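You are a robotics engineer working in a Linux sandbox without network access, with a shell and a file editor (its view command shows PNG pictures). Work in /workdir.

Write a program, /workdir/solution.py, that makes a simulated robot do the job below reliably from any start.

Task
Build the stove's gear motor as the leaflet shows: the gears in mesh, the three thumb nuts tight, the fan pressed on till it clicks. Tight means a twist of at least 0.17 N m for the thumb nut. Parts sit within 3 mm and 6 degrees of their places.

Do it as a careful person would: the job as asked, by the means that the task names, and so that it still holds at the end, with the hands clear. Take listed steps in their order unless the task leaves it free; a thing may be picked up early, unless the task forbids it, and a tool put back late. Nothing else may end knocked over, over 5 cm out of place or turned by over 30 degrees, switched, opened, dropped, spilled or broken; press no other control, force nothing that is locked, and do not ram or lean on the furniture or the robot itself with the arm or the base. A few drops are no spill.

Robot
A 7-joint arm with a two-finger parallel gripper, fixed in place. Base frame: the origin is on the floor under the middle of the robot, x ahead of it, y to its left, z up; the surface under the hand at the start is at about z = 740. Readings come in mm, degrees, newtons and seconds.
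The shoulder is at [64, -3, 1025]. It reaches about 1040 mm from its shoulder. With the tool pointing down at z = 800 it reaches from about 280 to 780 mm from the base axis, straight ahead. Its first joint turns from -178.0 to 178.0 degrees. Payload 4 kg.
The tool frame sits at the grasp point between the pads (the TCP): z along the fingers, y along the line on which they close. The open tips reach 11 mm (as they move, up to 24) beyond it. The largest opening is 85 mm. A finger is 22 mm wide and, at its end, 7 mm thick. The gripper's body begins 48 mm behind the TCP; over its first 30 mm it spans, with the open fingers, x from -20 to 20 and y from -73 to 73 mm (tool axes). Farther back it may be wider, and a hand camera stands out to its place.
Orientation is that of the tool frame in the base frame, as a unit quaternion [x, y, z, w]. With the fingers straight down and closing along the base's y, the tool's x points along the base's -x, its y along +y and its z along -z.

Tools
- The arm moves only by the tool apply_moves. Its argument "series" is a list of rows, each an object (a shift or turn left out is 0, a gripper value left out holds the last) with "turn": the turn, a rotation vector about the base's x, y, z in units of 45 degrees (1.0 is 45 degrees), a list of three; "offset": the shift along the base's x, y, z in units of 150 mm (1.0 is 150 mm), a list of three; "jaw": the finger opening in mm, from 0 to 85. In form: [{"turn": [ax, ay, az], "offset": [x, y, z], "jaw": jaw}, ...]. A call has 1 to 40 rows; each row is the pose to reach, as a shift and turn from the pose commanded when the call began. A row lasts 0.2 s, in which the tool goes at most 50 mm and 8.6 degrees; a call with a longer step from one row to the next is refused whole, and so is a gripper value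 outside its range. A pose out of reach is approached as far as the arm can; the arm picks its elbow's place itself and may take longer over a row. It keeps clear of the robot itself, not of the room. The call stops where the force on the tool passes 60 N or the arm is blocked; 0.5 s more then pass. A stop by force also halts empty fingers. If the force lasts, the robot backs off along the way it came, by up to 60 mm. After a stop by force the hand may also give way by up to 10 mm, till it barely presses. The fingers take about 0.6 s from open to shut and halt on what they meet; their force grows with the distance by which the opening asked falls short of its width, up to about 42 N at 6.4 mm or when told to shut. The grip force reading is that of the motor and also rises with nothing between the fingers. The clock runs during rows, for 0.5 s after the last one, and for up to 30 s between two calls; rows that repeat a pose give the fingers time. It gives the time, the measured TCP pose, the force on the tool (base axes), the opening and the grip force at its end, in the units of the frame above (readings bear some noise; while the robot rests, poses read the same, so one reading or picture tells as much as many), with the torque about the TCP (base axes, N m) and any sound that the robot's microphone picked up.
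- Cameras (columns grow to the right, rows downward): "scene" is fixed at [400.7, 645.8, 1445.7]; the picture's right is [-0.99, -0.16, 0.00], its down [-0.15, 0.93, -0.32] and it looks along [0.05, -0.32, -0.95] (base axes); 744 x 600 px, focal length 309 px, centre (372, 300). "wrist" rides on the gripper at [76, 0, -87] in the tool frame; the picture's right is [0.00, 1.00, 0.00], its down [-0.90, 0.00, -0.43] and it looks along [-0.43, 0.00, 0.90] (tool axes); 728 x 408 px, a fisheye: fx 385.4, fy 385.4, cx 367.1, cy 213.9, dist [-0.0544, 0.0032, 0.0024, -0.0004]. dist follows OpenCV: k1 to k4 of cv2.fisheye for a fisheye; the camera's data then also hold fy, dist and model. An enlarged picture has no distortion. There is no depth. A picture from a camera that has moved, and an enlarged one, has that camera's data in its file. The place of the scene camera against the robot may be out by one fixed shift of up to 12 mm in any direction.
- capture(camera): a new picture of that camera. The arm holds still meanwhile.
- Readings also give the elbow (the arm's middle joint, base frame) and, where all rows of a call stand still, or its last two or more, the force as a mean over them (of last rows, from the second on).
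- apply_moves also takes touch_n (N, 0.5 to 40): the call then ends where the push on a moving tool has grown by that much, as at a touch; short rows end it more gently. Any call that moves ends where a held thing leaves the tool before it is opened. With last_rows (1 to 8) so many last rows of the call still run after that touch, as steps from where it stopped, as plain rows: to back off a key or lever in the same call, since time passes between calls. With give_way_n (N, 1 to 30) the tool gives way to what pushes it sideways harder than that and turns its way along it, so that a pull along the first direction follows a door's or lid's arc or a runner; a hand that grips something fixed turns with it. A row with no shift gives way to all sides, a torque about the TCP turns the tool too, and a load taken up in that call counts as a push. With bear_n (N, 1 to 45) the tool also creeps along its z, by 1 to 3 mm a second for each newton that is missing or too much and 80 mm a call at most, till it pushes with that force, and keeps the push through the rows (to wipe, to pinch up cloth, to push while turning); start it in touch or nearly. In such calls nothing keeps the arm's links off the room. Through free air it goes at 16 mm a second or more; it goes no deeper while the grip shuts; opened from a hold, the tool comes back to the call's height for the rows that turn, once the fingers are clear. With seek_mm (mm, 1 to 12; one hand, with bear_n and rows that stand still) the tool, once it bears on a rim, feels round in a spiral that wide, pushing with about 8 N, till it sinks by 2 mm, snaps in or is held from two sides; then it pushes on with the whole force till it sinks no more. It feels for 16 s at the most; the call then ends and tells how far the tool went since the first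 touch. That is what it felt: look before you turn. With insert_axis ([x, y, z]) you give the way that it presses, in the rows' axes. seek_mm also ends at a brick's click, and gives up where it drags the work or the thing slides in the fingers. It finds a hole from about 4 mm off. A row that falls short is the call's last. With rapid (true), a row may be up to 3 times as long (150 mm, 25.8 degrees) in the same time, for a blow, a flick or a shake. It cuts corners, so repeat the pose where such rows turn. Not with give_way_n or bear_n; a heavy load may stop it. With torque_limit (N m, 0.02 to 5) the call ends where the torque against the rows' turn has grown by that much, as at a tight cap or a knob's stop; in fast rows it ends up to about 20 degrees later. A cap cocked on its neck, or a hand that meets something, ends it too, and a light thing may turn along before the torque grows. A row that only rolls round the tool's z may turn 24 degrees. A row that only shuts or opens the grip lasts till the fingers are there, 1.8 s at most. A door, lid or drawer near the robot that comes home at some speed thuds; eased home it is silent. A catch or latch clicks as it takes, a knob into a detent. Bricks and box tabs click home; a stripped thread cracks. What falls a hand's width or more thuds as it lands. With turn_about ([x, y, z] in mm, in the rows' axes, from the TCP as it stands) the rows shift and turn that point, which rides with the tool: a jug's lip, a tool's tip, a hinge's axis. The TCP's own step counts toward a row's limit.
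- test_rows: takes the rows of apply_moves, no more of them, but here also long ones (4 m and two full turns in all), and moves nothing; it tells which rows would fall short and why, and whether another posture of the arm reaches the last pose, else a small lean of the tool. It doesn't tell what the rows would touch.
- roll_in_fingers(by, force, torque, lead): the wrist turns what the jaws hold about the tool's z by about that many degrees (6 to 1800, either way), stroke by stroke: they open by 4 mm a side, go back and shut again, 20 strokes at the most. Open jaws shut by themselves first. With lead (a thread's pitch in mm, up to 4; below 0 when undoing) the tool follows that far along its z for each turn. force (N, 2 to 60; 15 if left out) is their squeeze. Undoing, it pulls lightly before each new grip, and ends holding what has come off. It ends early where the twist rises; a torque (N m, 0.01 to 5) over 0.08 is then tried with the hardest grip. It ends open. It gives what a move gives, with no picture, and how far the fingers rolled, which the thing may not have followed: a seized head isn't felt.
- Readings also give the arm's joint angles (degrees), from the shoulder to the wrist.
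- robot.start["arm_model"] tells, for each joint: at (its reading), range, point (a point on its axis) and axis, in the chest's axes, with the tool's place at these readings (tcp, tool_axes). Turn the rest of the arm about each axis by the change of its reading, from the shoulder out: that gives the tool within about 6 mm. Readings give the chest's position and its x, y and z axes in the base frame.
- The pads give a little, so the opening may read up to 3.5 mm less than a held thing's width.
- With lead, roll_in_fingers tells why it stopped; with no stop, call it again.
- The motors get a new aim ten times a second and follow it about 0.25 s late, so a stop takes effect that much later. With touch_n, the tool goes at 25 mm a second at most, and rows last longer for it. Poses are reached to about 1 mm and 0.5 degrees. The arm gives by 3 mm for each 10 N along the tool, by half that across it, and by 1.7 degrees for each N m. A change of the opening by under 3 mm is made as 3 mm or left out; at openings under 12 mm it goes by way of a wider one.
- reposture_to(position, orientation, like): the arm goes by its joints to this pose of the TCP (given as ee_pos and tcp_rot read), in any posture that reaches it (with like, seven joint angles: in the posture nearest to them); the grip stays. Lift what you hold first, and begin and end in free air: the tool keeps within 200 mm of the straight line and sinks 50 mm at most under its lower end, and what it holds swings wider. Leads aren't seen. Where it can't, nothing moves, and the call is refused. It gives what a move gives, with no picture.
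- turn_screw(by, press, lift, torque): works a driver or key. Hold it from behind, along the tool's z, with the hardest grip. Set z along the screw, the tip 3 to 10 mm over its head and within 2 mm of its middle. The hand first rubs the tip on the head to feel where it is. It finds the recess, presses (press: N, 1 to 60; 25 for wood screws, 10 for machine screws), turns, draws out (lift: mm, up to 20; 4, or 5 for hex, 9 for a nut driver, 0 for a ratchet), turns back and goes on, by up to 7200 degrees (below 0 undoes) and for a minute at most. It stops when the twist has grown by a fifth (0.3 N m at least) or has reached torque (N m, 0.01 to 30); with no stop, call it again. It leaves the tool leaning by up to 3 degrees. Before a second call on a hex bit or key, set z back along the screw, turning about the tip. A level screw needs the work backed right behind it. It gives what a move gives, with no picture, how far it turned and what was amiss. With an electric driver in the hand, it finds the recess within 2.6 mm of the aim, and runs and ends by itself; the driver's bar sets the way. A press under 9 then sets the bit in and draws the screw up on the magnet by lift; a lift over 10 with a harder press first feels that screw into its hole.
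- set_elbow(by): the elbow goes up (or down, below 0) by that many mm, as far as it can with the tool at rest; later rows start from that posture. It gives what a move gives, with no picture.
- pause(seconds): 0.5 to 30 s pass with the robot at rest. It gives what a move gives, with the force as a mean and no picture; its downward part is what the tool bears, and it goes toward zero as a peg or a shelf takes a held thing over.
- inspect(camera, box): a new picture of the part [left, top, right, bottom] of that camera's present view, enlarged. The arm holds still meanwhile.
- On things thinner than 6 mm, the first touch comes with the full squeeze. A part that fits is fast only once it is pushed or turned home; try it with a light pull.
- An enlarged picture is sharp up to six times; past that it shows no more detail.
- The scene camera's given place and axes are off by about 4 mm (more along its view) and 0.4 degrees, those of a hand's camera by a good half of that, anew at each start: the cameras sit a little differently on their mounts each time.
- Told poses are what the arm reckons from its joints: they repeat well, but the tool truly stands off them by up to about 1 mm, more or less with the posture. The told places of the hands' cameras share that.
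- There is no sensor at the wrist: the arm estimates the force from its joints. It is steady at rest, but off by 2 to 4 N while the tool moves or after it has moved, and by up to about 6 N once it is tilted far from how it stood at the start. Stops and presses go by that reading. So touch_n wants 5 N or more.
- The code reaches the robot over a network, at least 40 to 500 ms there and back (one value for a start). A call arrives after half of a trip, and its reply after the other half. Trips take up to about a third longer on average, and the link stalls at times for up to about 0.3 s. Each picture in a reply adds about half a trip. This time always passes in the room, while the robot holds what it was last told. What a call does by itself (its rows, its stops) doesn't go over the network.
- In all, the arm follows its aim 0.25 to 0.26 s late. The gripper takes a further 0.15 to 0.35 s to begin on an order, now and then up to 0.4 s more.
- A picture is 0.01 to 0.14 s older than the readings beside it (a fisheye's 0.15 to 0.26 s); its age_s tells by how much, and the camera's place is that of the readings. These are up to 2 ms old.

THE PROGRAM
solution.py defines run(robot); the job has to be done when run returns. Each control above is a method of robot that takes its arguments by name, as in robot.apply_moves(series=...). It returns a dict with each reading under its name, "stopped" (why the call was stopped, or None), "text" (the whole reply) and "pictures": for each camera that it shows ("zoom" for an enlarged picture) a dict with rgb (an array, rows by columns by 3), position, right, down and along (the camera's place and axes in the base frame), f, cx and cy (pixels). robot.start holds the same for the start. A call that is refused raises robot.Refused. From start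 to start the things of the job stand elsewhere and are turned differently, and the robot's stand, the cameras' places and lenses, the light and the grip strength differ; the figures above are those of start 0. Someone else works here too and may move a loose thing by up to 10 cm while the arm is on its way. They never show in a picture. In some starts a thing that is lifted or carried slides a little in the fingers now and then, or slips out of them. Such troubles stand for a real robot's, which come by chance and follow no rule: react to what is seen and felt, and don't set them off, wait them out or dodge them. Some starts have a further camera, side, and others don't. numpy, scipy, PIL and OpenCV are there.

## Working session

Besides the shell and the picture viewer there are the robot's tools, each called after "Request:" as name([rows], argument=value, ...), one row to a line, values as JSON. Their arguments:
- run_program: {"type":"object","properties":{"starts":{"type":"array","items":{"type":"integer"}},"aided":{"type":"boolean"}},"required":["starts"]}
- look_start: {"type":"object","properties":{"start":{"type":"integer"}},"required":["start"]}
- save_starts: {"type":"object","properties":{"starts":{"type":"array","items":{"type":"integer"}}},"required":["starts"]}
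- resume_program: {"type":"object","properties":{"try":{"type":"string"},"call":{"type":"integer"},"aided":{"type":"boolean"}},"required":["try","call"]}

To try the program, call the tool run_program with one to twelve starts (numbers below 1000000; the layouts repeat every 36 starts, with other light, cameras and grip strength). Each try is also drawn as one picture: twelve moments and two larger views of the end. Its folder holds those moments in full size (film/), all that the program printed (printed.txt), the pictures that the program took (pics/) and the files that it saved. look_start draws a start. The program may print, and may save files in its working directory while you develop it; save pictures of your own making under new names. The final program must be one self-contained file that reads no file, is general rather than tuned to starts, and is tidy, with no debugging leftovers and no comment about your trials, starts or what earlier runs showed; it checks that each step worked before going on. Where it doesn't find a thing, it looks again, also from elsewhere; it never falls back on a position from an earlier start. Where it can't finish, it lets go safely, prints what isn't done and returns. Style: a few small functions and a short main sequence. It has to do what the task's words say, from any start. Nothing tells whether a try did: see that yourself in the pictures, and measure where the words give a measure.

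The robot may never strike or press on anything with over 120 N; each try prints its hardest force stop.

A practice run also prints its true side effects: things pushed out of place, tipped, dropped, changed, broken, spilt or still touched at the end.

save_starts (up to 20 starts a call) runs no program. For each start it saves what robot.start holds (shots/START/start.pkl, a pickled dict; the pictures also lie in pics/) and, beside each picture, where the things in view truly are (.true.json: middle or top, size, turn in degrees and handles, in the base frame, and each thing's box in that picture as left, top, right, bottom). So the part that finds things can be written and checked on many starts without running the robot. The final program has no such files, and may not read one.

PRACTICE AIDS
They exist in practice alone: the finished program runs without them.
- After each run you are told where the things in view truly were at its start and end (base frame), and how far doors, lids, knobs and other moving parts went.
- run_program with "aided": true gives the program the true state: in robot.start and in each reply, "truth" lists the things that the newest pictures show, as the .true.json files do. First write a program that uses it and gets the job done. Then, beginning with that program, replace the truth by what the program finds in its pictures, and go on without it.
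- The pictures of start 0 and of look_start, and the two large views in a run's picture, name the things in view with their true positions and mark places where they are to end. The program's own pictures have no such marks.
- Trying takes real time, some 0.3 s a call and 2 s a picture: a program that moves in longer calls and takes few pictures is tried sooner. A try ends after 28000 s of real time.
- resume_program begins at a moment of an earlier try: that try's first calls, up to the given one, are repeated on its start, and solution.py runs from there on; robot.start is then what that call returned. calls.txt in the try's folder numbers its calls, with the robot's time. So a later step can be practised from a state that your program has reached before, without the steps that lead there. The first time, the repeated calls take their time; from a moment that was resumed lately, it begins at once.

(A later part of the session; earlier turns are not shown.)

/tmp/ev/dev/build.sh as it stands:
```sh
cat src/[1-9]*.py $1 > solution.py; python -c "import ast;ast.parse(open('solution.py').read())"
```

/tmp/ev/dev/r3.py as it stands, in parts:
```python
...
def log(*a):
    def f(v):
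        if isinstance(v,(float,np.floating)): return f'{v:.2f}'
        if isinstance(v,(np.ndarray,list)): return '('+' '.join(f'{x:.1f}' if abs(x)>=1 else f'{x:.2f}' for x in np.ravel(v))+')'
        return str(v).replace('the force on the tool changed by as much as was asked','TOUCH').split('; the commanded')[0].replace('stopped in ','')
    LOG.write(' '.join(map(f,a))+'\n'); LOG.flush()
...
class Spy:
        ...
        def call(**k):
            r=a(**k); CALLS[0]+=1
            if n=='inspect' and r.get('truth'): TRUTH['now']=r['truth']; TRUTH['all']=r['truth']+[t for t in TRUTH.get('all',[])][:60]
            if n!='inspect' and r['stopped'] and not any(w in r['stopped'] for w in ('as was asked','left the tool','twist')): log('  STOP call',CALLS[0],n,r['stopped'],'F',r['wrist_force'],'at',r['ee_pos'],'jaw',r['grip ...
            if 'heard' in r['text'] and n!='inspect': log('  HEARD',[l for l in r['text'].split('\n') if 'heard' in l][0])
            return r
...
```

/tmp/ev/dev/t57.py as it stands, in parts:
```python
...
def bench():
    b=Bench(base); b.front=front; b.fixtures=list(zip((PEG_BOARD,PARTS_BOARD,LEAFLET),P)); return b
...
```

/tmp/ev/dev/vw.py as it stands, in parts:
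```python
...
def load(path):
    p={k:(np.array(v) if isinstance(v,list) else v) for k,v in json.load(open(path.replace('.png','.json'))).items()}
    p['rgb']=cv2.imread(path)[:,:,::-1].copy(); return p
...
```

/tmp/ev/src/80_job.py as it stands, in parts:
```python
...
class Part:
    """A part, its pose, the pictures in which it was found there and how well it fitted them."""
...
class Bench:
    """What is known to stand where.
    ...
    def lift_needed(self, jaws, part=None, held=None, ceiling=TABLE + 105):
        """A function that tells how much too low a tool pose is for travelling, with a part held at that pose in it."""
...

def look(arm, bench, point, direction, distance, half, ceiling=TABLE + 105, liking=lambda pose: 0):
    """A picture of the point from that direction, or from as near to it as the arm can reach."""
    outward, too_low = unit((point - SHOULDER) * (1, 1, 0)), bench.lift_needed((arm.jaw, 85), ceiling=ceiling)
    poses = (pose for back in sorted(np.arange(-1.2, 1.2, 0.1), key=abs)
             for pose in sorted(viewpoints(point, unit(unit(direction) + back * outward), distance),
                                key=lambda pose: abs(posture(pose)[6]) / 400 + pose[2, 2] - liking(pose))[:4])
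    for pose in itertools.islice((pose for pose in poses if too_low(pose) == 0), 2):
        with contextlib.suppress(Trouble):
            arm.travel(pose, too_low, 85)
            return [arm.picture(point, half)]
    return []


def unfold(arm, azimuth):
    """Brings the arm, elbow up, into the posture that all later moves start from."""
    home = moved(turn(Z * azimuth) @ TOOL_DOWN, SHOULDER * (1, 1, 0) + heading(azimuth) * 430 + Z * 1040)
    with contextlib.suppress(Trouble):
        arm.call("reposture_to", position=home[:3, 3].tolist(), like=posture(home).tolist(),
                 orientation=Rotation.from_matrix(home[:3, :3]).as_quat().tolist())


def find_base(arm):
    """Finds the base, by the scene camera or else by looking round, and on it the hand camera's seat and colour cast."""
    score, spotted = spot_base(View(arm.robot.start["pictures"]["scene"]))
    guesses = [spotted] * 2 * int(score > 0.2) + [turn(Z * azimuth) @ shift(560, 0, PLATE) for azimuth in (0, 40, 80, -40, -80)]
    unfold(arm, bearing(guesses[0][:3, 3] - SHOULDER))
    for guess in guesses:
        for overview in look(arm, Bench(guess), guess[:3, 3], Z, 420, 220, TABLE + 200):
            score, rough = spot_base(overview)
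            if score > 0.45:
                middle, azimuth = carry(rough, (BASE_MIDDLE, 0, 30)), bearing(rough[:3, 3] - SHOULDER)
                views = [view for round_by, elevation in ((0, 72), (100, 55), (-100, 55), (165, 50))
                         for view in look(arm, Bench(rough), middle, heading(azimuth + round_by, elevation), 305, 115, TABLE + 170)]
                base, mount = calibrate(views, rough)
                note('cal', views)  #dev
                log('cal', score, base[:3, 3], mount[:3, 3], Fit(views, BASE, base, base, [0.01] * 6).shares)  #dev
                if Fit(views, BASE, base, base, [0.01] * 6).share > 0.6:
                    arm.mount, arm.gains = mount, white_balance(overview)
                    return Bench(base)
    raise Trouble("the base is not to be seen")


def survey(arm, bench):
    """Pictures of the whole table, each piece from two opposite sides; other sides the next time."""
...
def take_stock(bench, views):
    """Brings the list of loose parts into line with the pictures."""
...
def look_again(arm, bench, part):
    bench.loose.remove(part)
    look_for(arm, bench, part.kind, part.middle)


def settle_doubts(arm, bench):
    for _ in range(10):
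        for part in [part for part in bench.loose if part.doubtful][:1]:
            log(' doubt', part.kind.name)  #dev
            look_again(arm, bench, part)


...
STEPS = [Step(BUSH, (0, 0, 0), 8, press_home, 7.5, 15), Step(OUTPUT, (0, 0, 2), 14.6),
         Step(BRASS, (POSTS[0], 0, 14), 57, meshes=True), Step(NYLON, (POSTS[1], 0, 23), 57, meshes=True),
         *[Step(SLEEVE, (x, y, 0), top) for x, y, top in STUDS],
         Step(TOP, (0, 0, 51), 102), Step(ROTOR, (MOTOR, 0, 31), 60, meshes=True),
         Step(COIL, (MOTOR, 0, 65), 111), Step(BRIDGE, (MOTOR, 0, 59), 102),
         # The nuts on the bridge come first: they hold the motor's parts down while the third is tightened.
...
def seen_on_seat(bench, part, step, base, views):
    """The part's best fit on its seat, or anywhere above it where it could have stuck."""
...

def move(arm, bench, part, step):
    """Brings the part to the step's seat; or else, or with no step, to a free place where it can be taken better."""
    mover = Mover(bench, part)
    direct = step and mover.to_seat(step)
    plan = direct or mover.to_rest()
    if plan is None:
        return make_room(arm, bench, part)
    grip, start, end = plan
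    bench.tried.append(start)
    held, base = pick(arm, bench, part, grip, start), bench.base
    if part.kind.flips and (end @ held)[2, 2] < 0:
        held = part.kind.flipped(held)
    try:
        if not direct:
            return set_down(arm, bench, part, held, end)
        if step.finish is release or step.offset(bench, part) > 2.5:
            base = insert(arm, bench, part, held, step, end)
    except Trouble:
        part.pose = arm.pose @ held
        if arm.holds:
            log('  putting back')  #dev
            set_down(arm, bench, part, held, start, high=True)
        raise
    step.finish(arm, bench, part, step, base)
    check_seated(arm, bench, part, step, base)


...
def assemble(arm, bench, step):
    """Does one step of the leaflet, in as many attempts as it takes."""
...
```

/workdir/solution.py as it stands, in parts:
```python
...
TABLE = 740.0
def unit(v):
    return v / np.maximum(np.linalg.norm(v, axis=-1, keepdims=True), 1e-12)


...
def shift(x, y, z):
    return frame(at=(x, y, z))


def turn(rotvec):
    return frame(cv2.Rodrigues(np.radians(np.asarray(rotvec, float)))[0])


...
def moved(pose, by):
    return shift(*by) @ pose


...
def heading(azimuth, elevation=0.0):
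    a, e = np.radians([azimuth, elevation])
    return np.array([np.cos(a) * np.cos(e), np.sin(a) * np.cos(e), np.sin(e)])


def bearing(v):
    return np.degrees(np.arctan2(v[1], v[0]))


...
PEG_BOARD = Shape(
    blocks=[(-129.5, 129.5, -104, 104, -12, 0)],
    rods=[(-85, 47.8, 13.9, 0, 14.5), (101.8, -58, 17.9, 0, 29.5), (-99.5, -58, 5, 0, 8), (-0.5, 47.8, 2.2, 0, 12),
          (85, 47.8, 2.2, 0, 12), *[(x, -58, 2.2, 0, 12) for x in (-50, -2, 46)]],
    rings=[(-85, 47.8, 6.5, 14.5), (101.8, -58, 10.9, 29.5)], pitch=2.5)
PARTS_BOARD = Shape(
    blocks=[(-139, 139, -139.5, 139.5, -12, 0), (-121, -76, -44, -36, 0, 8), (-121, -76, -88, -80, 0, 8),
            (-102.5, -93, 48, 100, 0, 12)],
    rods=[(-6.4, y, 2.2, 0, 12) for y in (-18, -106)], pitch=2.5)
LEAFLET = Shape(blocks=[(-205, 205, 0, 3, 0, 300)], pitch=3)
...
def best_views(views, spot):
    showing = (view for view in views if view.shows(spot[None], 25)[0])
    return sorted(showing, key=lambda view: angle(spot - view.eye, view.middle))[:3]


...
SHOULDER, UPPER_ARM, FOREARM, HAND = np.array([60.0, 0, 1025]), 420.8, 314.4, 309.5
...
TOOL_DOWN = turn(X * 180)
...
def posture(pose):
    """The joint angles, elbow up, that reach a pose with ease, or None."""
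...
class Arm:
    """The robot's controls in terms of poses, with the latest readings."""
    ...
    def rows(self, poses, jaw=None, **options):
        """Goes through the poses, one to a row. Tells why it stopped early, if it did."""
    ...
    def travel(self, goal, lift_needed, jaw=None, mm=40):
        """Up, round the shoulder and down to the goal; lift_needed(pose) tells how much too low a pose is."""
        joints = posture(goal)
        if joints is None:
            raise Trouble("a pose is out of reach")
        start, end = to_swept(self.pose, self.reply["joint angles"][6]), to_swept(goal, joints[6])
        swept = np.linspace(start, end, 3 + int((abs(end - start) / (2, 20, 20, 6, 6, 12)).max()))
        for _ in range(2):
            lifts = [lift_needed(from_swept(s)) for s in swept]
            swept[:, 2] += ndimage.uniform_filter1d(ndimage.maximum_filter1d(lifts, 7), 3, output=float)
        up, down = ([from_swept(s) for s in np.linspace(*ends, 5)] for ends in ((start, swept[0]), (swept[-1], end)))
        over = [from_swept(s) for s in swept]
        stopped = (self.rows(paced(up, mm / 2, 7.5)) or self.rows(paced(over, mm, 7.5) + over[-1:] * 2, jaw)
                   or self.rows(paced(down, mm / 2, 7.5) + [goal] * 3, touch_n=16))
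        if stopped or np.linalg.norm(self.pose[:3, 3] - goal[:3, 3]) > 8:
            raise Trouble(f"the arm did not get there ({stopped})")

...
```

```bash
cd /workdir; python - <<'E'
def sub(f,old,new):
    s=open(f).read(); assert s.count(old)==1,(f,old); open(f,'w').write(s.replace(old,new))
f='src/80_job.py'; s=open(f).read()
old=s[s.index('def unfold('):s.index('def find_base(')]
sub(f,old,'')
sub(f,'def look(arm, bench, point','''def home(azimuth):
    return moved(turn(Z * azimuth) @ TOOL_DOWN, SHOULDER * (1, 1, 0) + heading(azimuth) * 430 + Z * 1040)


def unfold(arm, pose):
    """Brings the arm to the pose in the posture, elbow up, that all moves are planned for."""
    with contextlib.suppress(Trouble):
        arm.call("reposture_to", position=pose[:3, 3].tolist(), like=posture(pose).tolist(),
                 orientation=Rotation.from_matrix(pose[:3, :3]).as_quat().tolist())


def mind_posture(arm, bench):
    """Unfolds the empty arm anew, high over the table, if its elbow has swung round."""
    if abs(arm.reply["joint angles"][2]) > 75:
        log(' posture', arm.reply['joint angles'], arm.pose[:3, 3])  #dev
        pose = home(bearing(arm.pose[:3, 3] - SHOULDER))
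        with contextlib.suppress(Trouble):
            arm.travel(pose, bench.lift_needed((arm.jaw,), ceiling=TABLE + 260))
        if arm.pose[2, 3] > TABLE + 220:
            unfold(arm, pose)


def look(arm, bench, point''')
sub(f,'''    outward, too_low = unit(''','''    mind_posture(arm, bench)
    outward, too_low = unit(''')
sub(f,'unfold(arm, bearing(guesses[0][:3, 3] - SHOULDER))','unfold(arm, home(bearing(guesses[0][:3, 3] - SHOULDER)))')
sub(f,'''    try:
        move(arm, bench, part, step)
''','''    mind_posture(arm, bench)
    try:
        move(arm, bench, part, step)
''')
sub(f,'''    for _ in range(10):
        for part in [part for part in bench.loose if part.doubtful][:1]:
            log(' doubt', part.kind.name)  #dev
            look_again(arm, bench, part)
''','''    for _ in range(2):
        for part in list(bench.loose):
            if part in bench.loose and part.doubtful:
                log(' doubt', part.kind.name)  #dev
                look_again(arm, bench, part)
''')
E
cp dev/r3.py dev/r8.py; cat >> dev/r8.py <<'E'

def resumed(robot):
    robot.start['pictures']={'wrist':pickle.load(open('/workdir/shots/235/start.pkl','rb'))['pictures']['wrist']}
    arm=Arm(robot); base,arm.mount,P,front=pickle.load(open('/workdir/dev/b235.pkl','rb')); arm.gains=np.array([1.07,1,0.96])
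    b=Bench(base); b.front=front; b.fixtures=list(zip((PEG_BOARD,PARTS_BOARD,LEAFLET),P)); ARM[:]=arm,b; DATA['survey']=None
    b.fitted=[Part(s.kind,base@shift(*s.seat)) for s in STEPS[:2]]
    arm.rows([arm.pose]); mind_posture(arm,b); log('after',arm.reply['joint angles'],arm.pose[:3,3],arm.reply['time'])
    views=survey(arm,b); f=seen_on_seat(b,b.fitted[1],STEPS[1],base,best_views(views,b.fitted[1].middle)); b.fitted[1].pose=f.pose
    take_stock(b,views); settle_doubts(arm,b)
    for step in STEPS[2:4]: assemble(arm,b,step); log('joints',arm.reply['joint angles'])
RESUME='x'
E
cp /tmp/b235.pkl dev/b235.pkl; sh dev/build.sh dev/r8.py
```

```text
(no output)
```

Request:
resume_program(try="040_start235", call=1625, aided=true)

```text
start 235: the program ran to its end; ended at 3634 s after 159 calls; force stops 0; side effects: none; picture: runs/043_start235/film.png
truly, at the start (base frame, mm): flanged bush middle [439.0, 94.0, 759.0], turned 23.0 degrees; output gear middle [553.0, 194.0, 792.0], turned -77.0 degrees; brass gear middle [622.0, 311.0, 758.0], turned 172.0 degrees; nylon gear middle [533.0, 34.0, 765.0], turned 57.0 degrees; spacer sleeve middle [611.0, -25.0, 765.0], turned 88.0 degrees; spacer sleeve middle [333.0, 38.0, 748.0], turned 164.0 degrees; spacer sleeve middle [381.0, -9.0, 765.0], turned -24.0 degrees; motor rotor middle [386.0, 213.0, 792.0], turned -83.0 degrees; top plate middle [600.0, -392.0, 775.0], turned -97.0 degrees; motor coil middle [414.0, -322.0, 769.0], turned -143.0 degrees; bearing bridge middle [342.0, -182.0, 759.0], turned -93.0 degrees; thumb nut middle [310.0, -404.0, 747.0], turned -113.0 degrees; thumb nut middle [442.0, -250.0, 747.0], turned -15.0 degrees; thumb nut middle [429.0, -144.0,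 751.0], turned 23.0 degrees; cooling fan middle [589.0, -550.0, 762.0], turned -122.0 degrees; peg board middle [461.0, 184.0, 761.0], turned -97.0 degrees
truly, at the end (base frame, mm): output gear middle [510.0, -56.0, 807.0], turned -96.0 degrees; brass gear middle [510.0, -92.0, 796.0], turned 79.0 degrees; nylon gear middle [510.0, -128.0, 801.0], turned 93.0 degrees; spacer sleeve middle [611.0, -25.0, 765.0], turned 88.0 degrees; spacer sleeve middle [333.0, 38.0, 748.0], turned 164.0 degrees; spacer sleeve middle [381.0, -9.0, 765.0], turned -24.0 degrees; motor rotor middle [386.0, 213.0, 792.0], turned -83.0 degrees; top plate middle [600.0, -392.0, 775.0], turned -97.0 degrees; motor coil middle [414.0, -322.0, 769.0], turned -143.0 degrees; bearing bridge middle [342.0, -182.0, 759.0], turned -93.0 degrees; thumb nut middle [310.0, -404.0, 747.0], turned -113.0 degrees; thumb nut middle [442.0, -250.0, 747.0], turned -15.0 degrees; thumb nut middle [406.0, -116.0, 747.0], turned -102.0 degrees; parts board middle [525.0, -415.0, 752.0], turned -97.0 degrees; gear motor leaflet middle [822.0, -42.0, 873.0], turned -92.0 degrees; peg board middle [461.0, 184.0, 761.0], turned -97.0 degrees
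```

```bash
cd /workdir; cp dev/final_v4.py solution.py; cut -c1-150 $(ls -d runs/04[3-9]_start235 | tail -1)/log.txt | grep -v -E '^ found (nut|sleeve|fan|top|coil|bridge|rotor)|above off'
```

```text
 posture (175.1 -70.6 95.7 48.8 57.6 93.1 -25.1) (641.8 270.2 924.0)
after (175.2 -70.1 95.7 48.3 57.3 93.6 -25.4) (642.3 269.4 930.7) 3313.70
 posture (175.2 -70.1 95.7 48.3 57.3 93.6 -25.4) (642.3 269.4 930.7)
 posture (175.4 -70.4 90.6 47.1 61.0 96.8 -26.8) (641.2 268.5 948.3)
 posture (154.1 -25.4 78.4 115.6 44.3 89.3 -86.0) (327.1 136.6 1031.2)
 found brass gear 0.73 at (622.6 310.3 757.8) tilt 0.00 [err 1 -1 -0 t0]
 found nylon gear 0.65 at (466.4 177.0 768.4) tilt 149.78 [err 1 -1 1 t149]
 doubt nylon gear
 found nylon gear 0.66 at (465.0 177.8 766.2) tilt 149.57 [err 0 -0 -1 t149]
== step 2 brass gear t 3475.00 call 85
pick brass gear grip (0.00 0.00 27.0) 0.00 share (0.75 0.78 0.69) moved 0.96 tilt 0.00 z 740.00
 sight share 0.73 0.74 slid (-0.71 -0.42 0.01) (-0.02 0.33 0.54) host (-0.22 0.26 0.00)
  lowered off (-0.44 0.43 0.05) F 5.10 jaw 13.60 
 seated share 0.78 off 0.32 [err 0 -1 0 t0]
joints (12.2 37.0 36.7 100.7 -27.0 51.8 -23.7)
== step 3 nylon gear t 3523.60 call 108
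pick nylon gear grip (0.00 0.00 11.5) 82.50 share (0.49 0.46 0.49 0.48) moved 3.71 tilt 149.16 z 778.36
 set down (466.6 183.5 769.9) tilt 29.91 off -0.18 None
 found nylon gear 0.73 at (477.7 176.0 765.2) tilt 0.00 [err 1 0 0 t0]
pick nylon gear grip (0.00 0.00 21.5) 0.00 share (0.71 0.73 0.74 0.71) moved 0.31 tilt 0.00 z 752.00
 sight share 0.61 0.62 slid (-0.17 -0.51 -0.00) (0.00 -0.06 0.24) host (0.10 0.74 0.00)
  lowered off (-0.30 0.01 -0.34) F 6.10 jaw 13.60 
 seated share 0.63 off -0.27 [err 0 -1 -1 t0]
joints (-5.8 33.9 15.4 98.3 -11.3 49.3 11.3)
END cpu 179.29 MB 400
```

```bash
cd /workdir; cmp solution.py dev/final_v4.py && echo same; wc -l solution.py; ls dev; diff -r /tmp/src_v4 src
```

```text
same
1604 solution.py
b1.py
b2.py
b235.pkl
bg.sh
build.sh
bundle.py
c1.py
c2.py
c3.py
c4.py
c5.py
cal.py
d1.py
d2.py
ds.py
e1.py
e2.py
e3.py
e4.py
e5.py
explib.py
final.sh
final_v1.py
final_v2.py
final_v3.py
final_v4.py
kinds0.py
m1.py
mont.py
par.sh
r1.py
r2.py
r3.py
r4.py
r5.py
r6.py
r7.py
r8.py
t1.py
t10.py
t11.py
t12.py
t13.py
t14.py
t15.py
t16.py
t17.py
t18.py
t19.py
t2.py
t20.py
t21.py
t22.py
t23.py
t24.py
t25.py
t26.py
t27.py
t3.py
t30.py
t31.py
t32.py
t33.py
t34.py
t35.py
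t36.py
t37.py
t38.py
t39.py
t4.py
t40.py
t41.py
t42.py
t43.py
t44.py
t45.py
t46.py
t5.py
t50.py
t51.py
t52.py
t53.py
t54.py
t55.py
t56.py
t57.py
t58.py
t59.py
t6.py
t60.py
t7.py
t8.py
t9.py
tr.py
tri.py
vw.py
x1.py
x2.py
diff -r /tmp/src_v4/40_view.py src/40_view.py
6c6,9
<     return cv2.GaussianBlur(np.sqrt((view.rgb + np.float32(8)) / 263), (0, 0), 0.8 * 2 ** (level / 2))
---
>     """The picture, with its shadows and its highlights stretched so that edges show in both."""
>     light = (np.arange(256, dtype=np.float32) + 8) / 263
>     tones = np.sqrt(light) - 0.08 * (np.log(1.06 - light) + light / 1.06)
>     return cv2.GaussianBlur(tones[view.rgb], (0, 0), 0.8 * 2 ** (level / 2))
diff -r /tmp/src_v4/80_job.py src/80_job.py
95a96,117
> def home(azimuth):
>     return moved(turn(Z * azimuth) @ TOOL_DOWN, SHOULDER * (1, 1, 0) + heading(azimuth) * 430 + Z * 1040)
> 
> 
> def unfold(arm, pose):
>     """Brings the arm to the pose in the posture, elbow up, that all moves are planned for."""
>     with contextlib.suppress(Trouble):
>         arm.call("reposture_to", position=pose[:3, 3].tolist(), like=posture(pose).tolist(),
>                  orientation=Rotation.from_matrix(pose[:3, :3]).as_quat().tolist())
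> 
> 
> def mind_posture(arm, bench):
>     """Unfolds the empty arm anew, high over the table, if its elbow has swung round."""
>     if abs(arm.reply["joint angles"][2]) > 75:
>         log(' posture', arm.reply['joint angles'], arm.pose[:3, 3])  #dev
>         pose = home(bearing(arm.pose[:3, 3] - SHOULDER))
>         with contextlib.suppress(Trouble):
>             arm.travel(pose, bench.lift_needed((arm.jaw,), ceiling=TABLE + 260))
>         if arm.pose[2, 3] > TABLE + 220:
>             unfold(arm, pose)
> 
> 
97a120
>     mind_posture(arm, bench)
109,116d131
< def unfold(arm, azimuth):
<     """Brings the arm, elbow up, into the posture that all later moves start from."""
<     home = moved(turn(Z * azimuth) @ TOOL_DOWN, SHOULDER * (1, 1, 0) + heading(azimuth) * 430 + Z * 1040)
<     with contextlib.suppress(Trouble):
<         arm.call("reposture_to", position=home[:3, 3].tolist(), like=posture(home).tolist(),
<                  orientation=Rotation.from_matrix(home[:3, :3]).as_quat().tolist())
< 
< 
121c136
<     unfold(arm, bearing(guesses[0][:3, 3] - SHOULDER))
---
>     unfold(arm, home(bearing(guesses[0][:3, 3] - SHOULDER)))
188,191c203,207
<     for _ in range(10):
<         for part in [part for part in bench.loose if part.doubtful][:1]:
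<             log(' doubt', part.kind.name)  #dev
<             look_again(arm, bench, part)
---
>     for _ in range(2):
>         for part in list(bench.loose):
>             if part in bench.loose and part.doubtful:
>                 log(' doubt', part.kind.name)  #dev
>                 look_again(arm, bench, part)
483a500
>     mind_posture(arm, bench)
```

```bash
cd /workdir; cat src/80_job.py
```

```text
# ---------------------------------------------------------------- the bench

class Part:
    """A part, its pose, the pictures in which it was found there and how well it fitted them."""

    def __init__(self, kind, pose, views=(), share=1.0, weight=0.0):
        self.kind, self.pose, self.views, self.share, self.weight = kind, pose, list(views), share, weight

    @property
    def middle(self):
        return carry(self.pose, self.kind.middle)

    @property
    def doubtful(self):
        """Whether it has been seen only from afar, and fitted badly or does not stand upright."""
        far = all(np.linalg.norm(view.eye - self.middle) > 350 for view in self.views)
        return far and (self.share < SURE + 0.04 or tilt(self.pose) > 12)


class Bench:
    """What is known to stand where.

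    For the present step, tried lists the tool poses that have reached for a part;
    shunned, the things (shape, pose, margin) beside which no part is to be set down.
    """

    def __init__(self, base):
        self.base, self.front, self.slant = base, 0, 0
        self.fixtures, self.loose, self.fitted, self.tried, self.shunned = [], [], [], [], []

    def parts(self, but=None):
        return [(part.kind.shape, part.pose) for part in self.fitted + self.loose if part is not but]

    def things(self, but=None):
        return [(BASE, self.base), (PLINTH, self.base), *self.fixtures, *self.parts(but)]

    def missing(self):
        kinds = [step.kind for step in STEPS]
        for part in self.fitted + self.loose:
            kinds.remove(part.kind)
        return kinds

    def admits(self, kind, pose):
        """Whether a part could rest at that pose. Shapes have no holes, so it may seem to cut into what is built."""
        rivals = [part for part in self.loose + self.fitted if part in self.loose or part.kind is kind]
        return (all(np.linalg.norm(part.middle - carry(pose, kind.middle)) > 9 for part in rivals)
                and clearance(kind.shape, pose, [(part.kind.shape, part.pose) for part in rivals]) > -4
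                and -10 < clearance(kind.shape, pose, self.things()) < 4)

    def grid(self):
        """Points all over the table, about as high as the parts' middles."""
        return carry(self.base, lattice((-620, 700), (8 - self.front, 330), 2)) * (1, 1, 0) + Z * (TABLE + 16)

    def before_leaflet(self, points):
        local = carry(LEAFLET_LEAN @ inverse(self.fixtures[-1][1]), points)
        return (abs(local[..., 0]) > 235 + 0.4 * local[..., 1]) | (local[..., 1] < -8)

    def free_spots(self, part):
        """Roomy level places within easy reach, and not far from the part."""
        flat = carry(self.base, lattice((-420, 500), (70 - self.front, 130), 20)).reshape(-1, 3) * (1, 1, 0)
        flat = flat[abs(np.linalg.norm(flat[:, :2] - SHOULDER[:2], axis=1) - 500) < 140]
        for shape, pose, margin in self.shunned:
            flat = flat[shape.distance(carry(inverse(pose), flat + Z * BOARD)) > part.kind.size / 2 + margin]
        radius, spots = min(part.kind.size / 2 + 8, 70), []
        ring, disc = np.array(circle(radius, 0)), np.vstack([circle(r, 0, 1 + int(r / 2)) for r in np.arange(0, radius, 12)])

        def room(points):
            return np.min([shape.distance(carry(inverse(pose), points)) for shape, pose in self.things(part)], 0)

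        for level in (TABLE, BOARD):
            rims = (flat[:, None] + ring + Z * level).reshape(-1, 3)
            clear = room(rims + Z * 3).reshape(len(flat), -1).min(1) > 2
            borne = (room(rims - Z).reshape(len(flat), -1).max(1) < 0) | (level == TABLE)
            spots += [(-min(room(spot[None] + Z * 60)[0], 80), *spot) for spot in flat[clear & borne] + Z * level
                      if room(disc + spot + Z * 3).min() > 2]
        best = []
        for _, *spot in sorted(spots, key=lambda s: s[0] + np.linalg.norm(s[1:] - part.middle) / 10):
            if len(best) < 4 and all(np.linalg.norm(np.subtract(spot, other)) > 60 for other in best):
                best.append(spot)
        return best

    def lift_needed(self, jaws, part=None, held=None, ceiling=TABLE + 105):
        """A function that tells how much too low a tool pose is for travelling, with a part held at that pose in it."""
        loads = [(gripper(*map(round, jaws)), np.eye(4))] + ([] if part is None else [(part.kind.shape, held)])
        things = self.things(part)

        def needed(tool):
            lift = max(0, *(ceiling - carry(tool @ at, shape.hull)[:, 2].min() for shape, at in loads))
            while lift < 300 and any(clearance(shape, moved(tool, Z * lift) @ at, things) < 13 for shape, at in loads):
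                lift += 8
            return lift
        return needed


def home(azimuth):
    return moved(turn(Z * azimuth) @ TOOL_DOWN, SHOULDER * (1, 1, 0) + heading(azimuth) * 430 + Z * 1040)


def unfold(arm, pose):
    """Brings the arm to the pose in the posture, elbow up, that all moves are planned for."""
    with contextlib.suppress(Trouble):
        arm.call("reposture_to", position=pose[:3, 3].tolist(), like=posture(pose).tolist(),
                 orientation=Rotation.from_matrix(pose[:3, :3]).as_quat().tolist())


def mind_posture(arm, bench):
    """Unfolds the empty arm anew, high over the table, if its elbow has swung round."""
    if abs(arm.reply["joint angles"][2]) > 75:
        log(' posture', arm.reply['joint angles'], arm.pose[:3, 3])  #dev
        pose = home(bearing(arm.pose[:3, 3] - SHOULDER))
        with contextlib.suppress(Trouble):
            arm.travel(pose, bench.lift_needed((arm.jaw,), ceiling=TABLE + 260))
        if arm.pose[2, 3] > TABLE + 220:
            unfold(arm, pose)


def look(arm, bench, point, direction, distance, half, ceiling=TABLE + 105, liking=lambda pose: 0):
    """A picture of the point from that direction, or from as near to it as the arm can reach."""
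    mind_posture(arm, bench)
    outward, too_low = unit((point - SHOULDER) * (1, 1, 0)), bench.lift_needed((arm.jaw, 85), ceiling=ceiling)
    poses = (pose for back in sorted(np.arange(-1.2, 1.2, 0.1), key=abs)
             for pose in sorted(viewpoints(point, unit(unit(direction) + back * outward), distance),
                                key=lambda pose: abs(posture(pose)[6]) / 400 + pose[2, 2] - liking(pose))[:4])
    for pose in itertools.islice((pose for pose in poses if too_low(pose) == 0), 2):
        with contextlib.suppress(Trouble):
            arm.travel(pose, too_low, 85)
            return [arm.picture(point, half)]
    return []


def find_base(arm):
    """Finds the base, by the scene camera or else by looking round, and on it the hand camera's seat and colour cast."""
    score, spotted = spot_base(View(arm.robot.start["pictures"]["scene"]))
    guesses = [spotted] * 2 * int(score > 0.2) + [turn(Z * azimuth) @ shift(560, 0, PLATE) for azimuth in (0, 40, 80, -40, -80)]
    unfold(arm, home(bearing(guesses[0][:3, 3] - SHOULDER)))
    for guess in guesses:
        for overview in look(arm, Bench(guess), guess[:3, 3], Z, 420, 220, TABLE + 200):
            score, rough = spot_base(overview)
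            if score > 0.45:
                middle, azimuth = carry(rough, (BASE_MIDDLE, 0, 30)), bearing(rough[:3, 3] - SHOULDER)
                views = [view for round_by, elevation in ((0, 72), (100, 55), (-100, 55), (165, 50))
                         for view in look(arm, Bench(rough), middle, heading(azimuth + round_by, elevation), 305, 115, TABLE + 170)]
                base, mount = calibrate(views, rough)
                note('cal', views)  #dev
                log('cal', score, base[:3, 3], mount[:3, 3], Fit(views, BASE, base, base, [0.01] * 6).shares)  #dev
                if Fit(views, BASE, base, base, [0.01] * 6).share > 0.6:
                    arm.mount, arm.gains = mount, white_balance(overview)
                    return Bench(base)
    raise Trouble("the base is not to be seen")


def survey(arm, bench):
    """Pictures of the whole table, each piece from two opposite sides; other sides the next time."""
    along, across = bench.base[:3, 0], bench.base[:3, 1]
    spots = [carry(bench.base, (BASE_MIDDLE + x * way, y, -12))
             for y, way in ((-135, 1), (100, -1)) for x in (-400, -135, 135, 400)]
    aslant = 0.34 * heading(bearing(along) + bench.slant)
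    bench.slant += 50
    return [view for spot in spots for side in (-1, 1)
            for view in look(arm, bench, spot, Z + side * aslant, 400, 165, TABLE + 185,
                             lambda pose: 9 * pose[:3, 1] @ along - 9 * abs(pose[:3, 1] @ across))]


def look_round(arm, bench, point, distance):
    """Pictures from three sides of what lies under the point; other sides the next time."""
    over_base = PLINTH.distance(carry(inverse(bench.base), point)[None] * (1, 1, 0))[0] < 30
    spot = np.r_[point[:2], PLATE + 50 if over_base else BOARD]
    bench.slant += 50
    return [view for side in (0, 120, 240)
            for view in look(arm, bench, spot, heading(bench.slant + side, 66), distance, 0.42 * distance, spot[2] + 105)]


def take_stock(bench, views):
    """Brings the list of loose parts into line with the pictures."""
    note('again', views)  #dev
    for part in list(bench.loose):
        near = [view for view in best_views(views, part.middle) if view.shows(carry(part.pose, part.kind.shape.hull)).all()]
        if len(near) > 1:
            fit = refit(bench, part, near)
            if fit.share < 0.4 or part.kind.apart(fit.pose, part.pose) > 5:
                log(' gone', part.kind.name, fit.share, part.kind.apart(fit.pose, part.pose))  #dev
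                bench.loose.remove(part)
    n = len(bench.loose)  #dev
    if len(views) > 1:
        find_parts(bench, views)
    for part in bench.loose[n:]: log(' found', part.kind.name, part.share, 'at', part.middle, 'tilt', tilt(part.pose), truly(part))  #dev


def look_for(arm, bench, kind, point):
    """Looks close by that point, then farther round, then all over the table, till no part of that kind is missing."""
    for distance in (270, 420, None, None):
        if kind in bench.missing():
            take_stock(bench, look_round(arm, bench, point, distance) if distance else survey(arm, bench))


def look_again(arm, bench, part):
    bench.loose.remove(part)
    look_for(arm, bench, part.kind, part.middle)


def settle_doubts(arm, bench):
    for _ in range(2):
        for part in list(bench.loose):
            if part in bench.loose and part.doubtful:
                log(' doubt', part.kind.name)  #dev
                look_again(arm, bench, part)


# ---------------------------------------------------------------- handling

def refit(bench, part, views):
    """The part's fit to the pictures, led by the first; one that stands on a level surface is held to it."""
    views, shape, about = [view.behind(bench.things(part)) for view in views], part.kind.shape, shift(*part.middle)
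    first = max((Fit(views[:1], shape, pose, about, (3, 3, 0.7, 3, 3, 4), narrowing(reach))
                 for pose in part.kind.phases(part.pose) for reach in (2, 6)), key=lambda fit: fit.share)
    free = Fit(views, shape, first.pose, about, (2, 2, 1, 3, 3, 3), lead=True)
    level = min(LEVELS, key=lambda z: abs(z - free.pose[2, 3]))
    if tilt(free.pose) > 4 or abs(level - free.pose[2, 3]) > 2.5:
        return free
    upright = stood_up(part.kind, free.pose, level)
    held_to = Fit(views, shape, upright, upright, (3, 3, 0.01, 0.01, 0.01, 3), lead=True)
    return held_to if held_to.share > 0.9 * free.share else free


def pick(arm, bench, part, grip, tool):
    """Takes the part; returns its pose in the tool frame."""
    kind, opening = part.kind, grip.width + SPARE
    back = standoff(kind, tool @ inverse(grip.tool), grip)
    arm.travel(tool @ back, bench.lift_needed((arm.jaw, opening)), opening)
    view = arm.picture(part.middle, kind.size / 2 + 12)
    shot('pick', view, arm, bench, kind=kind.name, pose=part.pose)  #dev
    fit = refit(bench, part, [view] + part.views)
    log('pick', kind.name, 'grip', grip.point, grip.lean, 'share', fit.shares, 'moved', kind.apart(fit.pose, part.pose), 'tilt', angle(fit.pose[:3, 2], Z), 'z', fit.pose[2, 3])  #dev
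    if fit.shares[0] < 0.35:
        raise Trouble(f"the {kind.name} is not where it was")
    if kind.period < 180:
        tool = moved(swing(part.pose[:3, 2], fit.pose[:3, 2]) @ moved(tool, -part.middle), carry(fit.pose, kind.middle))
    else:
        tool = fit.pose @ inverse(part.pose) @ tool
    part.pose, part.views = fit.pose, [view] + part.views[:2]
    if posture(tool) is None or clearance(grip.hand, tool, bench.things(part)) < 0.3:
        raise Trouble(f"the {kind.name} lies otherwise than it seemed")
    arm.go(tool @ back, rest=0)
    if arm.go(tool, mm=5, touch_n=9):
        raise Trouble(f"the fingers met something at the {kind.name}")
    arm.trim(tool, 0.5)
    held = inverse(arm.pose) @ part.pose
    arm.grip(0)
    if not grip.width - 4.5 < arm.jaw < grip.width + 2.5:
        raise Trouble(f"the fingers missed the {kind.name}")
    return moved(held, Y * ((inverse(tool) @ part.pose)[1, 3] - held[1, 3]))


def bring(arm, bench, part, held, goal, high=False):
    """Carries the part, not too fast and as low as is safe, till the tool is at the goal."""
    ceiling = TABLE + (175 if high else 105 if bench.missing() else 35)
    arm.travel(goal, bench.lift_needed((arm.jaw,), part, held, ceiling), mm=28)


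def sight(arm, bench, part, held):
    """The part's pose in the tool frame, and the base's pose, as one picture shows them."""
    kind, tool = part.kind, arm.pose
    middle = carry(tool @ held, kind.middle)
    view = arm.picture(middle - Z * 15, max(65, kind.size / 2 + 10))
    shot('sight', view, arm, bench, kind=kind.name, pose=tool @ held, held=held)  #dev
    pads, spin = tool @ shift(0, 0, finger_tip(arm.jaw) - 6), 0.3 if kind.period >= 180 else 2
    as_taken = Fit([view], kind.shape, tool @ held, pads, (1.5, 1.5, 0.2, 0.3, 0.7, spin))
    slips = [moved(pads @ turn(Y * swung) @ inverse(pads) @ tool @ held, -Z * sunk) for sunk in (0, 2.5, 5) for swung in (0, -4, 4)]
    slid = max((Fit([view], kind.shape, pose, pads, (2, 1.5, 2, 0.7, 3, spin)) for pose in slips), key=lambda fit: fit.share)
    fit = slid if slid.share > as_taken.share + 0.09 else as_taken
    new = inverse(tool) @ fit.pose
    hosts = [(BASE, bench.base)] + [(other.kind.shape, other.pose) for other in bench.fitted]
    pairs = [(view.behind([(kind.shape, fit.pose)] + [other for other in hosts if other is not host]), host[0]) for host in hosts]
    about = shift(*middle)
    x = adjust(pairs, lambda x: [nudged(about, x) @ inverse(about) @ pose for _, pose in hosts],
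               (1, 1, 0.05, 0.001, 0.001, 0.02), (2, 1.5, 1, 0.7, 0.5))
    log(' sight', 'share', as_taken.share, slid.share, 'slid', carry(new, kind.middle) - carry(held, kind.middle), turn_between(held, new), 'host', x[[0, 1, 5]])  #dev
    if fit.share < 0.3:
        raise Trouble(f"the {kind.name} does not show in the fingers")
    return new, nudged(about, x) @ inverse(about) @ bench.base


def let_go(arm):
    arm.grip(arm.jaw + SPARE + 1)
    arm.go(way_out(arm.pose), mm=8)


def set_down(arm, bench, part, held, tool, high=False):
    """Sets the part down, by touch, with the tool at about that pose."""
    bring(arm, bench, part, held, moved(tool, Z * 15), high)
    low = min(carry(tool @ held, part.kind.shape.hull)[:, 2].min(), carry(tool, gripper(round(arm.jaw)).hull)[:, 2].min())
    arm.go(moved(tool, Z * 7), mm=5, rest=0)
    arm.go(moved(tool, -Z * (low - (TABLE if low < BOARD - 2 else BOARD) + 2)), mm=2, touch_n=7, rest=1)
    part.pose = arm.pose @ held
    log(' set down', part.middle, 'tilt', angle(part.pose[:3, 2], Z), 'off', arm.pose[2, 3] - tool[2, 3], arm.reply['stopped'])  #dev
    let_go(arm)


def seat_for(step, base, pose):
    """The part's seat, turned as nearly as may be like that pose."""
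    yaw, period = bearing((inverse(base) @ pose)[:3, 0]), step.kind.period
    return base @ shift(*step.seat) @ turn(Z * (yaw if period < 180 else round(yaw / period) * period))


def insert(arm, bench, part, held, step, tool):
    """Lowers the part onto its seat; returns the base's pose as seen from there."""
    drop = step.drop
    bring(arm, bench, part, held, moved(seat_for(step, bench.base, tool @ held) @ inverse(held), Z * (drop + 13)))
    for last in (False, True):
        held, base = sight(arm, bench, part, held)
        goal = seat_for(step, base, tool @ held) @ inverse(held)
        for up in (9, 5.5, 2.5):
            if arm.go(moved(goal, Z * (drop + up)), mm=3, rest=1, touch_n=9):
                break
        where(arm, goal, 'above')  #dev
        arm.go(moved(goal, -Z * 3), mm=2.5, touch_n=9, rest=1)
        where(arm, goal, 'lowered')  #dev
        high = arm.pose[2, 3] - goal[2, 3]
        if high < drop - 0.5 or last:
            break
        held = moved(held, goal[2, :3] * -max(0, high - drop))
        arm.go(moved(arm.pose, Z * 13), mm=8)
    work_down(arm, step, held, goal)
    part.pose = arm.pose @ held
    return base


def work_down(arm, step, held, goal):
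    """Gets a part that has stopped short on down: turns a gear till its teeth mesh, else feels for the way."""
    twists, forces = [11, 22, -11, -22, 5, -5] * step.meshes, [12, 17, 22]
    while (high := arm.pose[2, 3] - goal[2, 3]) > step.slack:
        if twists and high < 10:
            twisted = goal @ held @ turn(Z * twists.pop(0)) @ inverse(held)
            arm.go(moved(arm.pose, Z * 3.5), moved(twisted, Z * (high + 3.5)), mm=3, degrees=5, rest=1)
            arm.go(moved(twisted, -Z * 3), mm=2, touch_n=10, rest=1)
            where(arm, goal, 'twisted')  #dev
        elif forces:
            arm.rows([arm.pose] * 10, bear_n=forces.pop(0), seek_mm=2.5, insert_axis=[0, 0, -1])
            where(arm, goal, 'sought')  #dev
        elif high > step.slack + 4:
            raise Trouble(f"the {step.kind.name} did not go down")
        else:
            break


def press_home(arm, bench, part, step, base):
    """Presses on the part's top with the shut fingertips, till it clicks or is down."""
    arm.rows([arm.pose] * 4, bear_n=15)
    let_go(arm)
    tips = Grip((0, 0, part.kind.shape.high[2]), 0, 0, 0)
    _, tool = Mover(bench, part).best_tool(tips, turnings(BUSH, base @ shift(*step.seat)), 25)
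    if tool is None:
        raise Trouble(f"there is no room to press the {part.kind.name}")
    arm.travel(moved(tool, Z * 22), bench.lift_needed((arm.jaw, 0), ceiling=TABLE), 0)
    arm.grip(0)
    arm.trim(moved(tool, Z * 15))
    arm.go(tool, mm=2.5, touch_n=8, rest=1)
    log('  touch', arm.pose[2, 3] - tool[2, 3])  #dev
    for force in (20, 32, 45):
        if not arm.heard:
            arm.rows([arm.pose] * 8, bear_n=force)
            log('  pressed', force, arm.pose[:3, 3] - tool[:3, 3], arm.reply['wrist_force'][2], tail(arm))  #dev
    if not arm.heard:
        arm.go(moved(arm.pose, -Z * 3), mm=1, rest=5)
        log('  pushed', arm.pose[:3, 3] - tool[:3, 3], arm.reply['wrist_force'][2], arm.reply['stopped'], tail(arm))  #dev
    arm.go(moved(arm.pose, Z * 45), mm=10)
    if part.kind is FAN and not arm.heard:
        raise Trouble("the fan did not click")


def tighten(arm, *_):
    """Rolls the nut down its stud till the twist is well over what is asked, then gives it a last firm turn."""
    z = arm.pose[2, 3]  #dev
    for _ in range(5):
        stopped = arm.call("roll_in_fingers", by=1800, lead=1.0, torque=0.27, force=15)["stopped"]
        log('  roll', arm.pose[2, 3] - z, arm.jaw, tail(arm))  #dev
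        if stopped:
            break
    if "rose to the torque" not in (stopped or ""):
        raise Trouble("the nut did not come tight")
    arm.grip(0)
    t0 = arm.reply['ft_torque'][2]  #dev
    arm.go(arm.pose @ turn(Z * 9), degrees=3)
    log('  last turn', t0, arm.reply['ft_torque'][2], arm.reply['grasp_force'])  #dev
    let_go(arm)


def release(arm, *_):
    let_go(arm)


class Step:
    """A part's seat on the base, the height of its foot when it first meets what takes it, and how it is finished off.

    slack is how far above its seat it may stop before that; most_lean, how far the hand may lean.
    """

    def __init__(self, kind, seat, entry, finish=release, slack=3, most_lean=38, meshes=False):
        self.kind, self.seat, self.drop = kind, np.array(seat, float), entry - seat[2]
        self.finish, self.slack, self.most_lean, self.meshes = finish, slack, most_lean, meshes

    def offset(self, bench, part):
        """How far the part is to the side of its seat."""
        return np.linalg.norm((carry(inverse(bench.base) @ part.pose, 0 * Z) - self.seat)[:2])

    def allows(self, grip):
        return abs(grip.lean) <= self.most_lean and not grip.cant and not (grip.aside and self.finish is tighten)


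STEPS = [Step(BUSH, (0, 0, 0), 8, press_home, 7.5, 15), Step(OUTPUT, (0, 0, 2), 14.6),
         Step(BRASS, (POSTS[0], 0, 14), 57, meshes=True), Step(NYLON, (POSTS[1], 0, 23), 57, meshes=True),
         *[Step(SLEEVE, (x, y, 0), top) for x, y, top in STUDS],
         Step(TOP, (0, 0, 51), 102), Step(ROTOR, (MOTOR, 0, 31), 60, meshes=True),
         Step(COIL, (MOTOR, 0, 65), 111), Step(BRIDGE, (MOTOR, 0, 59), 102),
         # The nuts on the bridge come first: they hold the motor's parts down while the third is tightened.
         *[Step(NUT, (x, y, z), top, tighten, top - z - 0.5, 0) for (x, y, top), z in zip(STUDS[::-1], (93.5, 93.5, 59))],
         Step(FAN, (MOTOR, 0, 101.6), 110.4, press_home, 8.3, 15)]


def seen_on_seat(bench, part, step, base, views):
    """The part's best fit on its seat, or anywhere above it where it could have stuck."""
    kind, seat = part.kind, seat_for(step, base, part.pose)
    views = [view.behind(bench.things(part)) for view in views]
    yaws = np.arange(0, kind.period, max(5, kind.period / 6)) if 0 < kind.period < 180 else [0]
    spread = 0.25, 0.25, 3, 0.3, 0.3, 5 if kind.period < 180 else 0.3
    fits = [Fit(views, kind.shape, moved(seat, Z * up) @ turn(Z * yaw), seat, spread)
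            for up in np.arange(0, step.drop + 2, 3.5) for yaw in yaws]
    return max(fits, key=lambda fit: fit.share)


def check_seated(arm, bench, part, step, base):
    """Looks whether the part sits in its seat, and if so takes it off the list of loose parts."""
    kind, seat = part.kind, seat_for(step, base, part.pose)
    view = arm.picture(carry(seat, kind.middle), max(45, kind.size / 2 + 12))
    shot('seated', view, arm, bench, kind=kind.name, pose=seat, base=base)  #dev
    fit = seen_on_seat(bench, part, step, base, [view])
    if fit.share < 0.4 or abs(fit.pose[2, 3] - seat[2, 3]) > 2:
        log(' seated?', fit.share, fit.pose[2, 3] - seat[2, 3])  #dev
        base = bench.base
        fit = seen_on_seat(bench, part, step, base, look_round(arm, bench, seat[:3, 3], 270))
    part.pose, part.views = bench.base @ inverse(base) @ fit.pose, []
    log(' seated share', fit.share, 'off', fit.pose[2, 3] - seat[2, 3], truly(part))  #dev
    if fit.share < 0.33 or abs(fit.pose[2, 3] - seat[2, 3]) > 2.2:
        raise Trouble(f"the {kind.name} does not show in its seat")
    bench.loose.remove(part)
    bench.fitted.append(part)


def make_room(arm, bench, part):
    """For a part that cannot be taken: sets a neighbour aside, or else pushes the part itself into the open."""
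    def gap(other):
        return other.kind.shape.distance(carry(inverse(other.pose) @ part.pose, part.kind.shape.hull)).min()

    bench.shunned.append((part.kind.shape, part.pose, 45))
    for other in sorted(bench.loose, key=gap):
        if other is not part and gap(other) < 45 and Mover(bench, other).to_rest():
            log(' in the way', other.kind.name)  #dev
            return attempt(arm, bench, other)
    path = Mover(bench, part).to_push()
    if path is None:
        raise Trouble(f"there is no way to take the {part.kind.name}")
    log(' push', part.kind.name, path[1][:3, 3], path[2][:3, 3])  #dev
    arm.travel(path[0], bench.lift_needed((arm.jaw, 0)), 0)
    if not arm.go(path[1], mm=4, touch_n=9):
        arm.go(path[2], mm=3, touch_n=12)
    part.pose = moved(part.pose, (arm.pose - path[1])[:3, 3] * (1, 1, 0))
    arm.go(arm.pose @ shift(0, 0, -40), mm=10)


def move(arm, bench, part, step):
    """Brings the part to the step's seat; or else, or with no step, to a free place where it can be taken better."""
    mover = Mover(bench, part)
    direct = step and mover.to_seat(step)
    plan = direct or mover.to_rest()
    if plan is None:
        return make_room(arm, bench, part)
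    grip, start, end = plan
    bench.tried.append(start)
    held, base = pick(arm, bench, part, grip, start), bench.base
    if part.kind.flips and (end @ held)[2, 2] < 0:
        held = part.kind.flipped(held)
    try:
        if not direct:
            return set_down(arm, bench, part, held, end)
        if step.finish is release or step.offset(bench, part) > 2.5:
            base = insert(arm, bench, part, held, step, end)
    except Trouble:
        part.pose = arm.pose @ held
        if arm.holds:
            log('  putting back')  #dev
            set_down(arm, bench, part, held, start, high=True)
        raise
    step.finish(arm, bench, part, step, base)
    check_seated(arm, bench, part, step, base)


def attempt(arm, bench, part, step=None):
    """Moves the part, and unless it then sits in its seat, looks where it has got to."""
    mind_posture(arm, bench)
    try:
        move(arm, bench, part, step)
    except Trouble as trouble:
        log('TROUBLE', trouble, 'jaw', arm.jaw, 'at', arm.pose[:3, 3], 't', arm.reply['time'])  #dev
        print(f"{trouble}; looking again")
        let_go(arm)
    if part in bench.loose and step and step.offset(bench, part) < 25:
        views = look_round(arm, bench, part.middle, 270)
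        fit = seen_on_seat(bench, part, step, bench.base, views)
        log(' on seat?', fit.share, fit.pose[2, 3] - PLATE - step.seat[2])  #dev
        if fit.share > 0.45:
            part.pose, part.views, part.share = fit.pose, views, fit.share
            return
    if part in bench.loose:
        look_again(arm, bench, part)
    settle_doubts(arm, bench)


def clear_site(arm, bench):
    """Sets aside the parts that lie on the base, or so near that the build would hem them in."""
    bench.shunned = [(PLINTH, bench.base, 15)]
    for _ in range(6):
        near = [part for part in bench.loose if part.kind is not STEPS[0].kind
                and PLINTH.nearest(carry(inverse(bench.base), carry(part.pose, part.kind.shape.hull)) * (1, 1, 0) - Z * 10) < 15]
        near = [part for part in near if Mover(bench, part).to_rest()]
        if not near:
            break
        log('== aside', near[0].kind.name, carry(inverse(bench.base), near[0].middle))  #dev
        attempt(arm, bench, near[0])


def assemble(arm, bench, step):
    """Does one step of the leaflet, in as many attempts as it takes."""
    begin_step(arm, bench, step)  #dev
    done = len(bench.fitted)
    arm.heard, bench.tried, bench.shunned = [], [], []
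    for _ in range(15):
        if not any(part.kind is step.kind for part in bench.loose):
            look_for(arm, bench, step.kind, bench.base[:3, 3])
            settle_doubts(arm, bench)
        parts = [part for part in bench.loose if part.kind is step.kind]
        if not parts:
            raise Trouble(f"no {step.kind.name} is to be seen")
        attempt(arm, bench, min(parts, key=lambda part: step.offset(bench, part) / 1000 - abs(part.pose[2, 2])), step)
        if len(bench.fitted) > done:
            return
    raise Trouble(f"the {step.kind.name} could not be put in")


def run(robot):
    arm, left = Arm(robot), list(STEPS)
    try:
        bench = find_base(arm)
        ARM[:] = arm, bench  #dev
        views = survey(arm, bench)
        bench.fixtures, bench.front = find_fixtures(views, bench.base)
        take_stock(bench, views)
        settle_doubts(arm, bench)
        clear_site(arm, bench)
        while left:
            assemble(arm, bench, left[0])
            left.pop(0)
        print("The gear motor is built.")
    except Trouble as trouble:
        print(f"Stopped: {trouble}. Not done: {', '.join(step.kind.name for step in left)}.")
        log('STOPPED', trouble)  #dev
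    with contextlib.suppress(Trouble):
        arm.go(moved(arm.pose, Z * 60))
```

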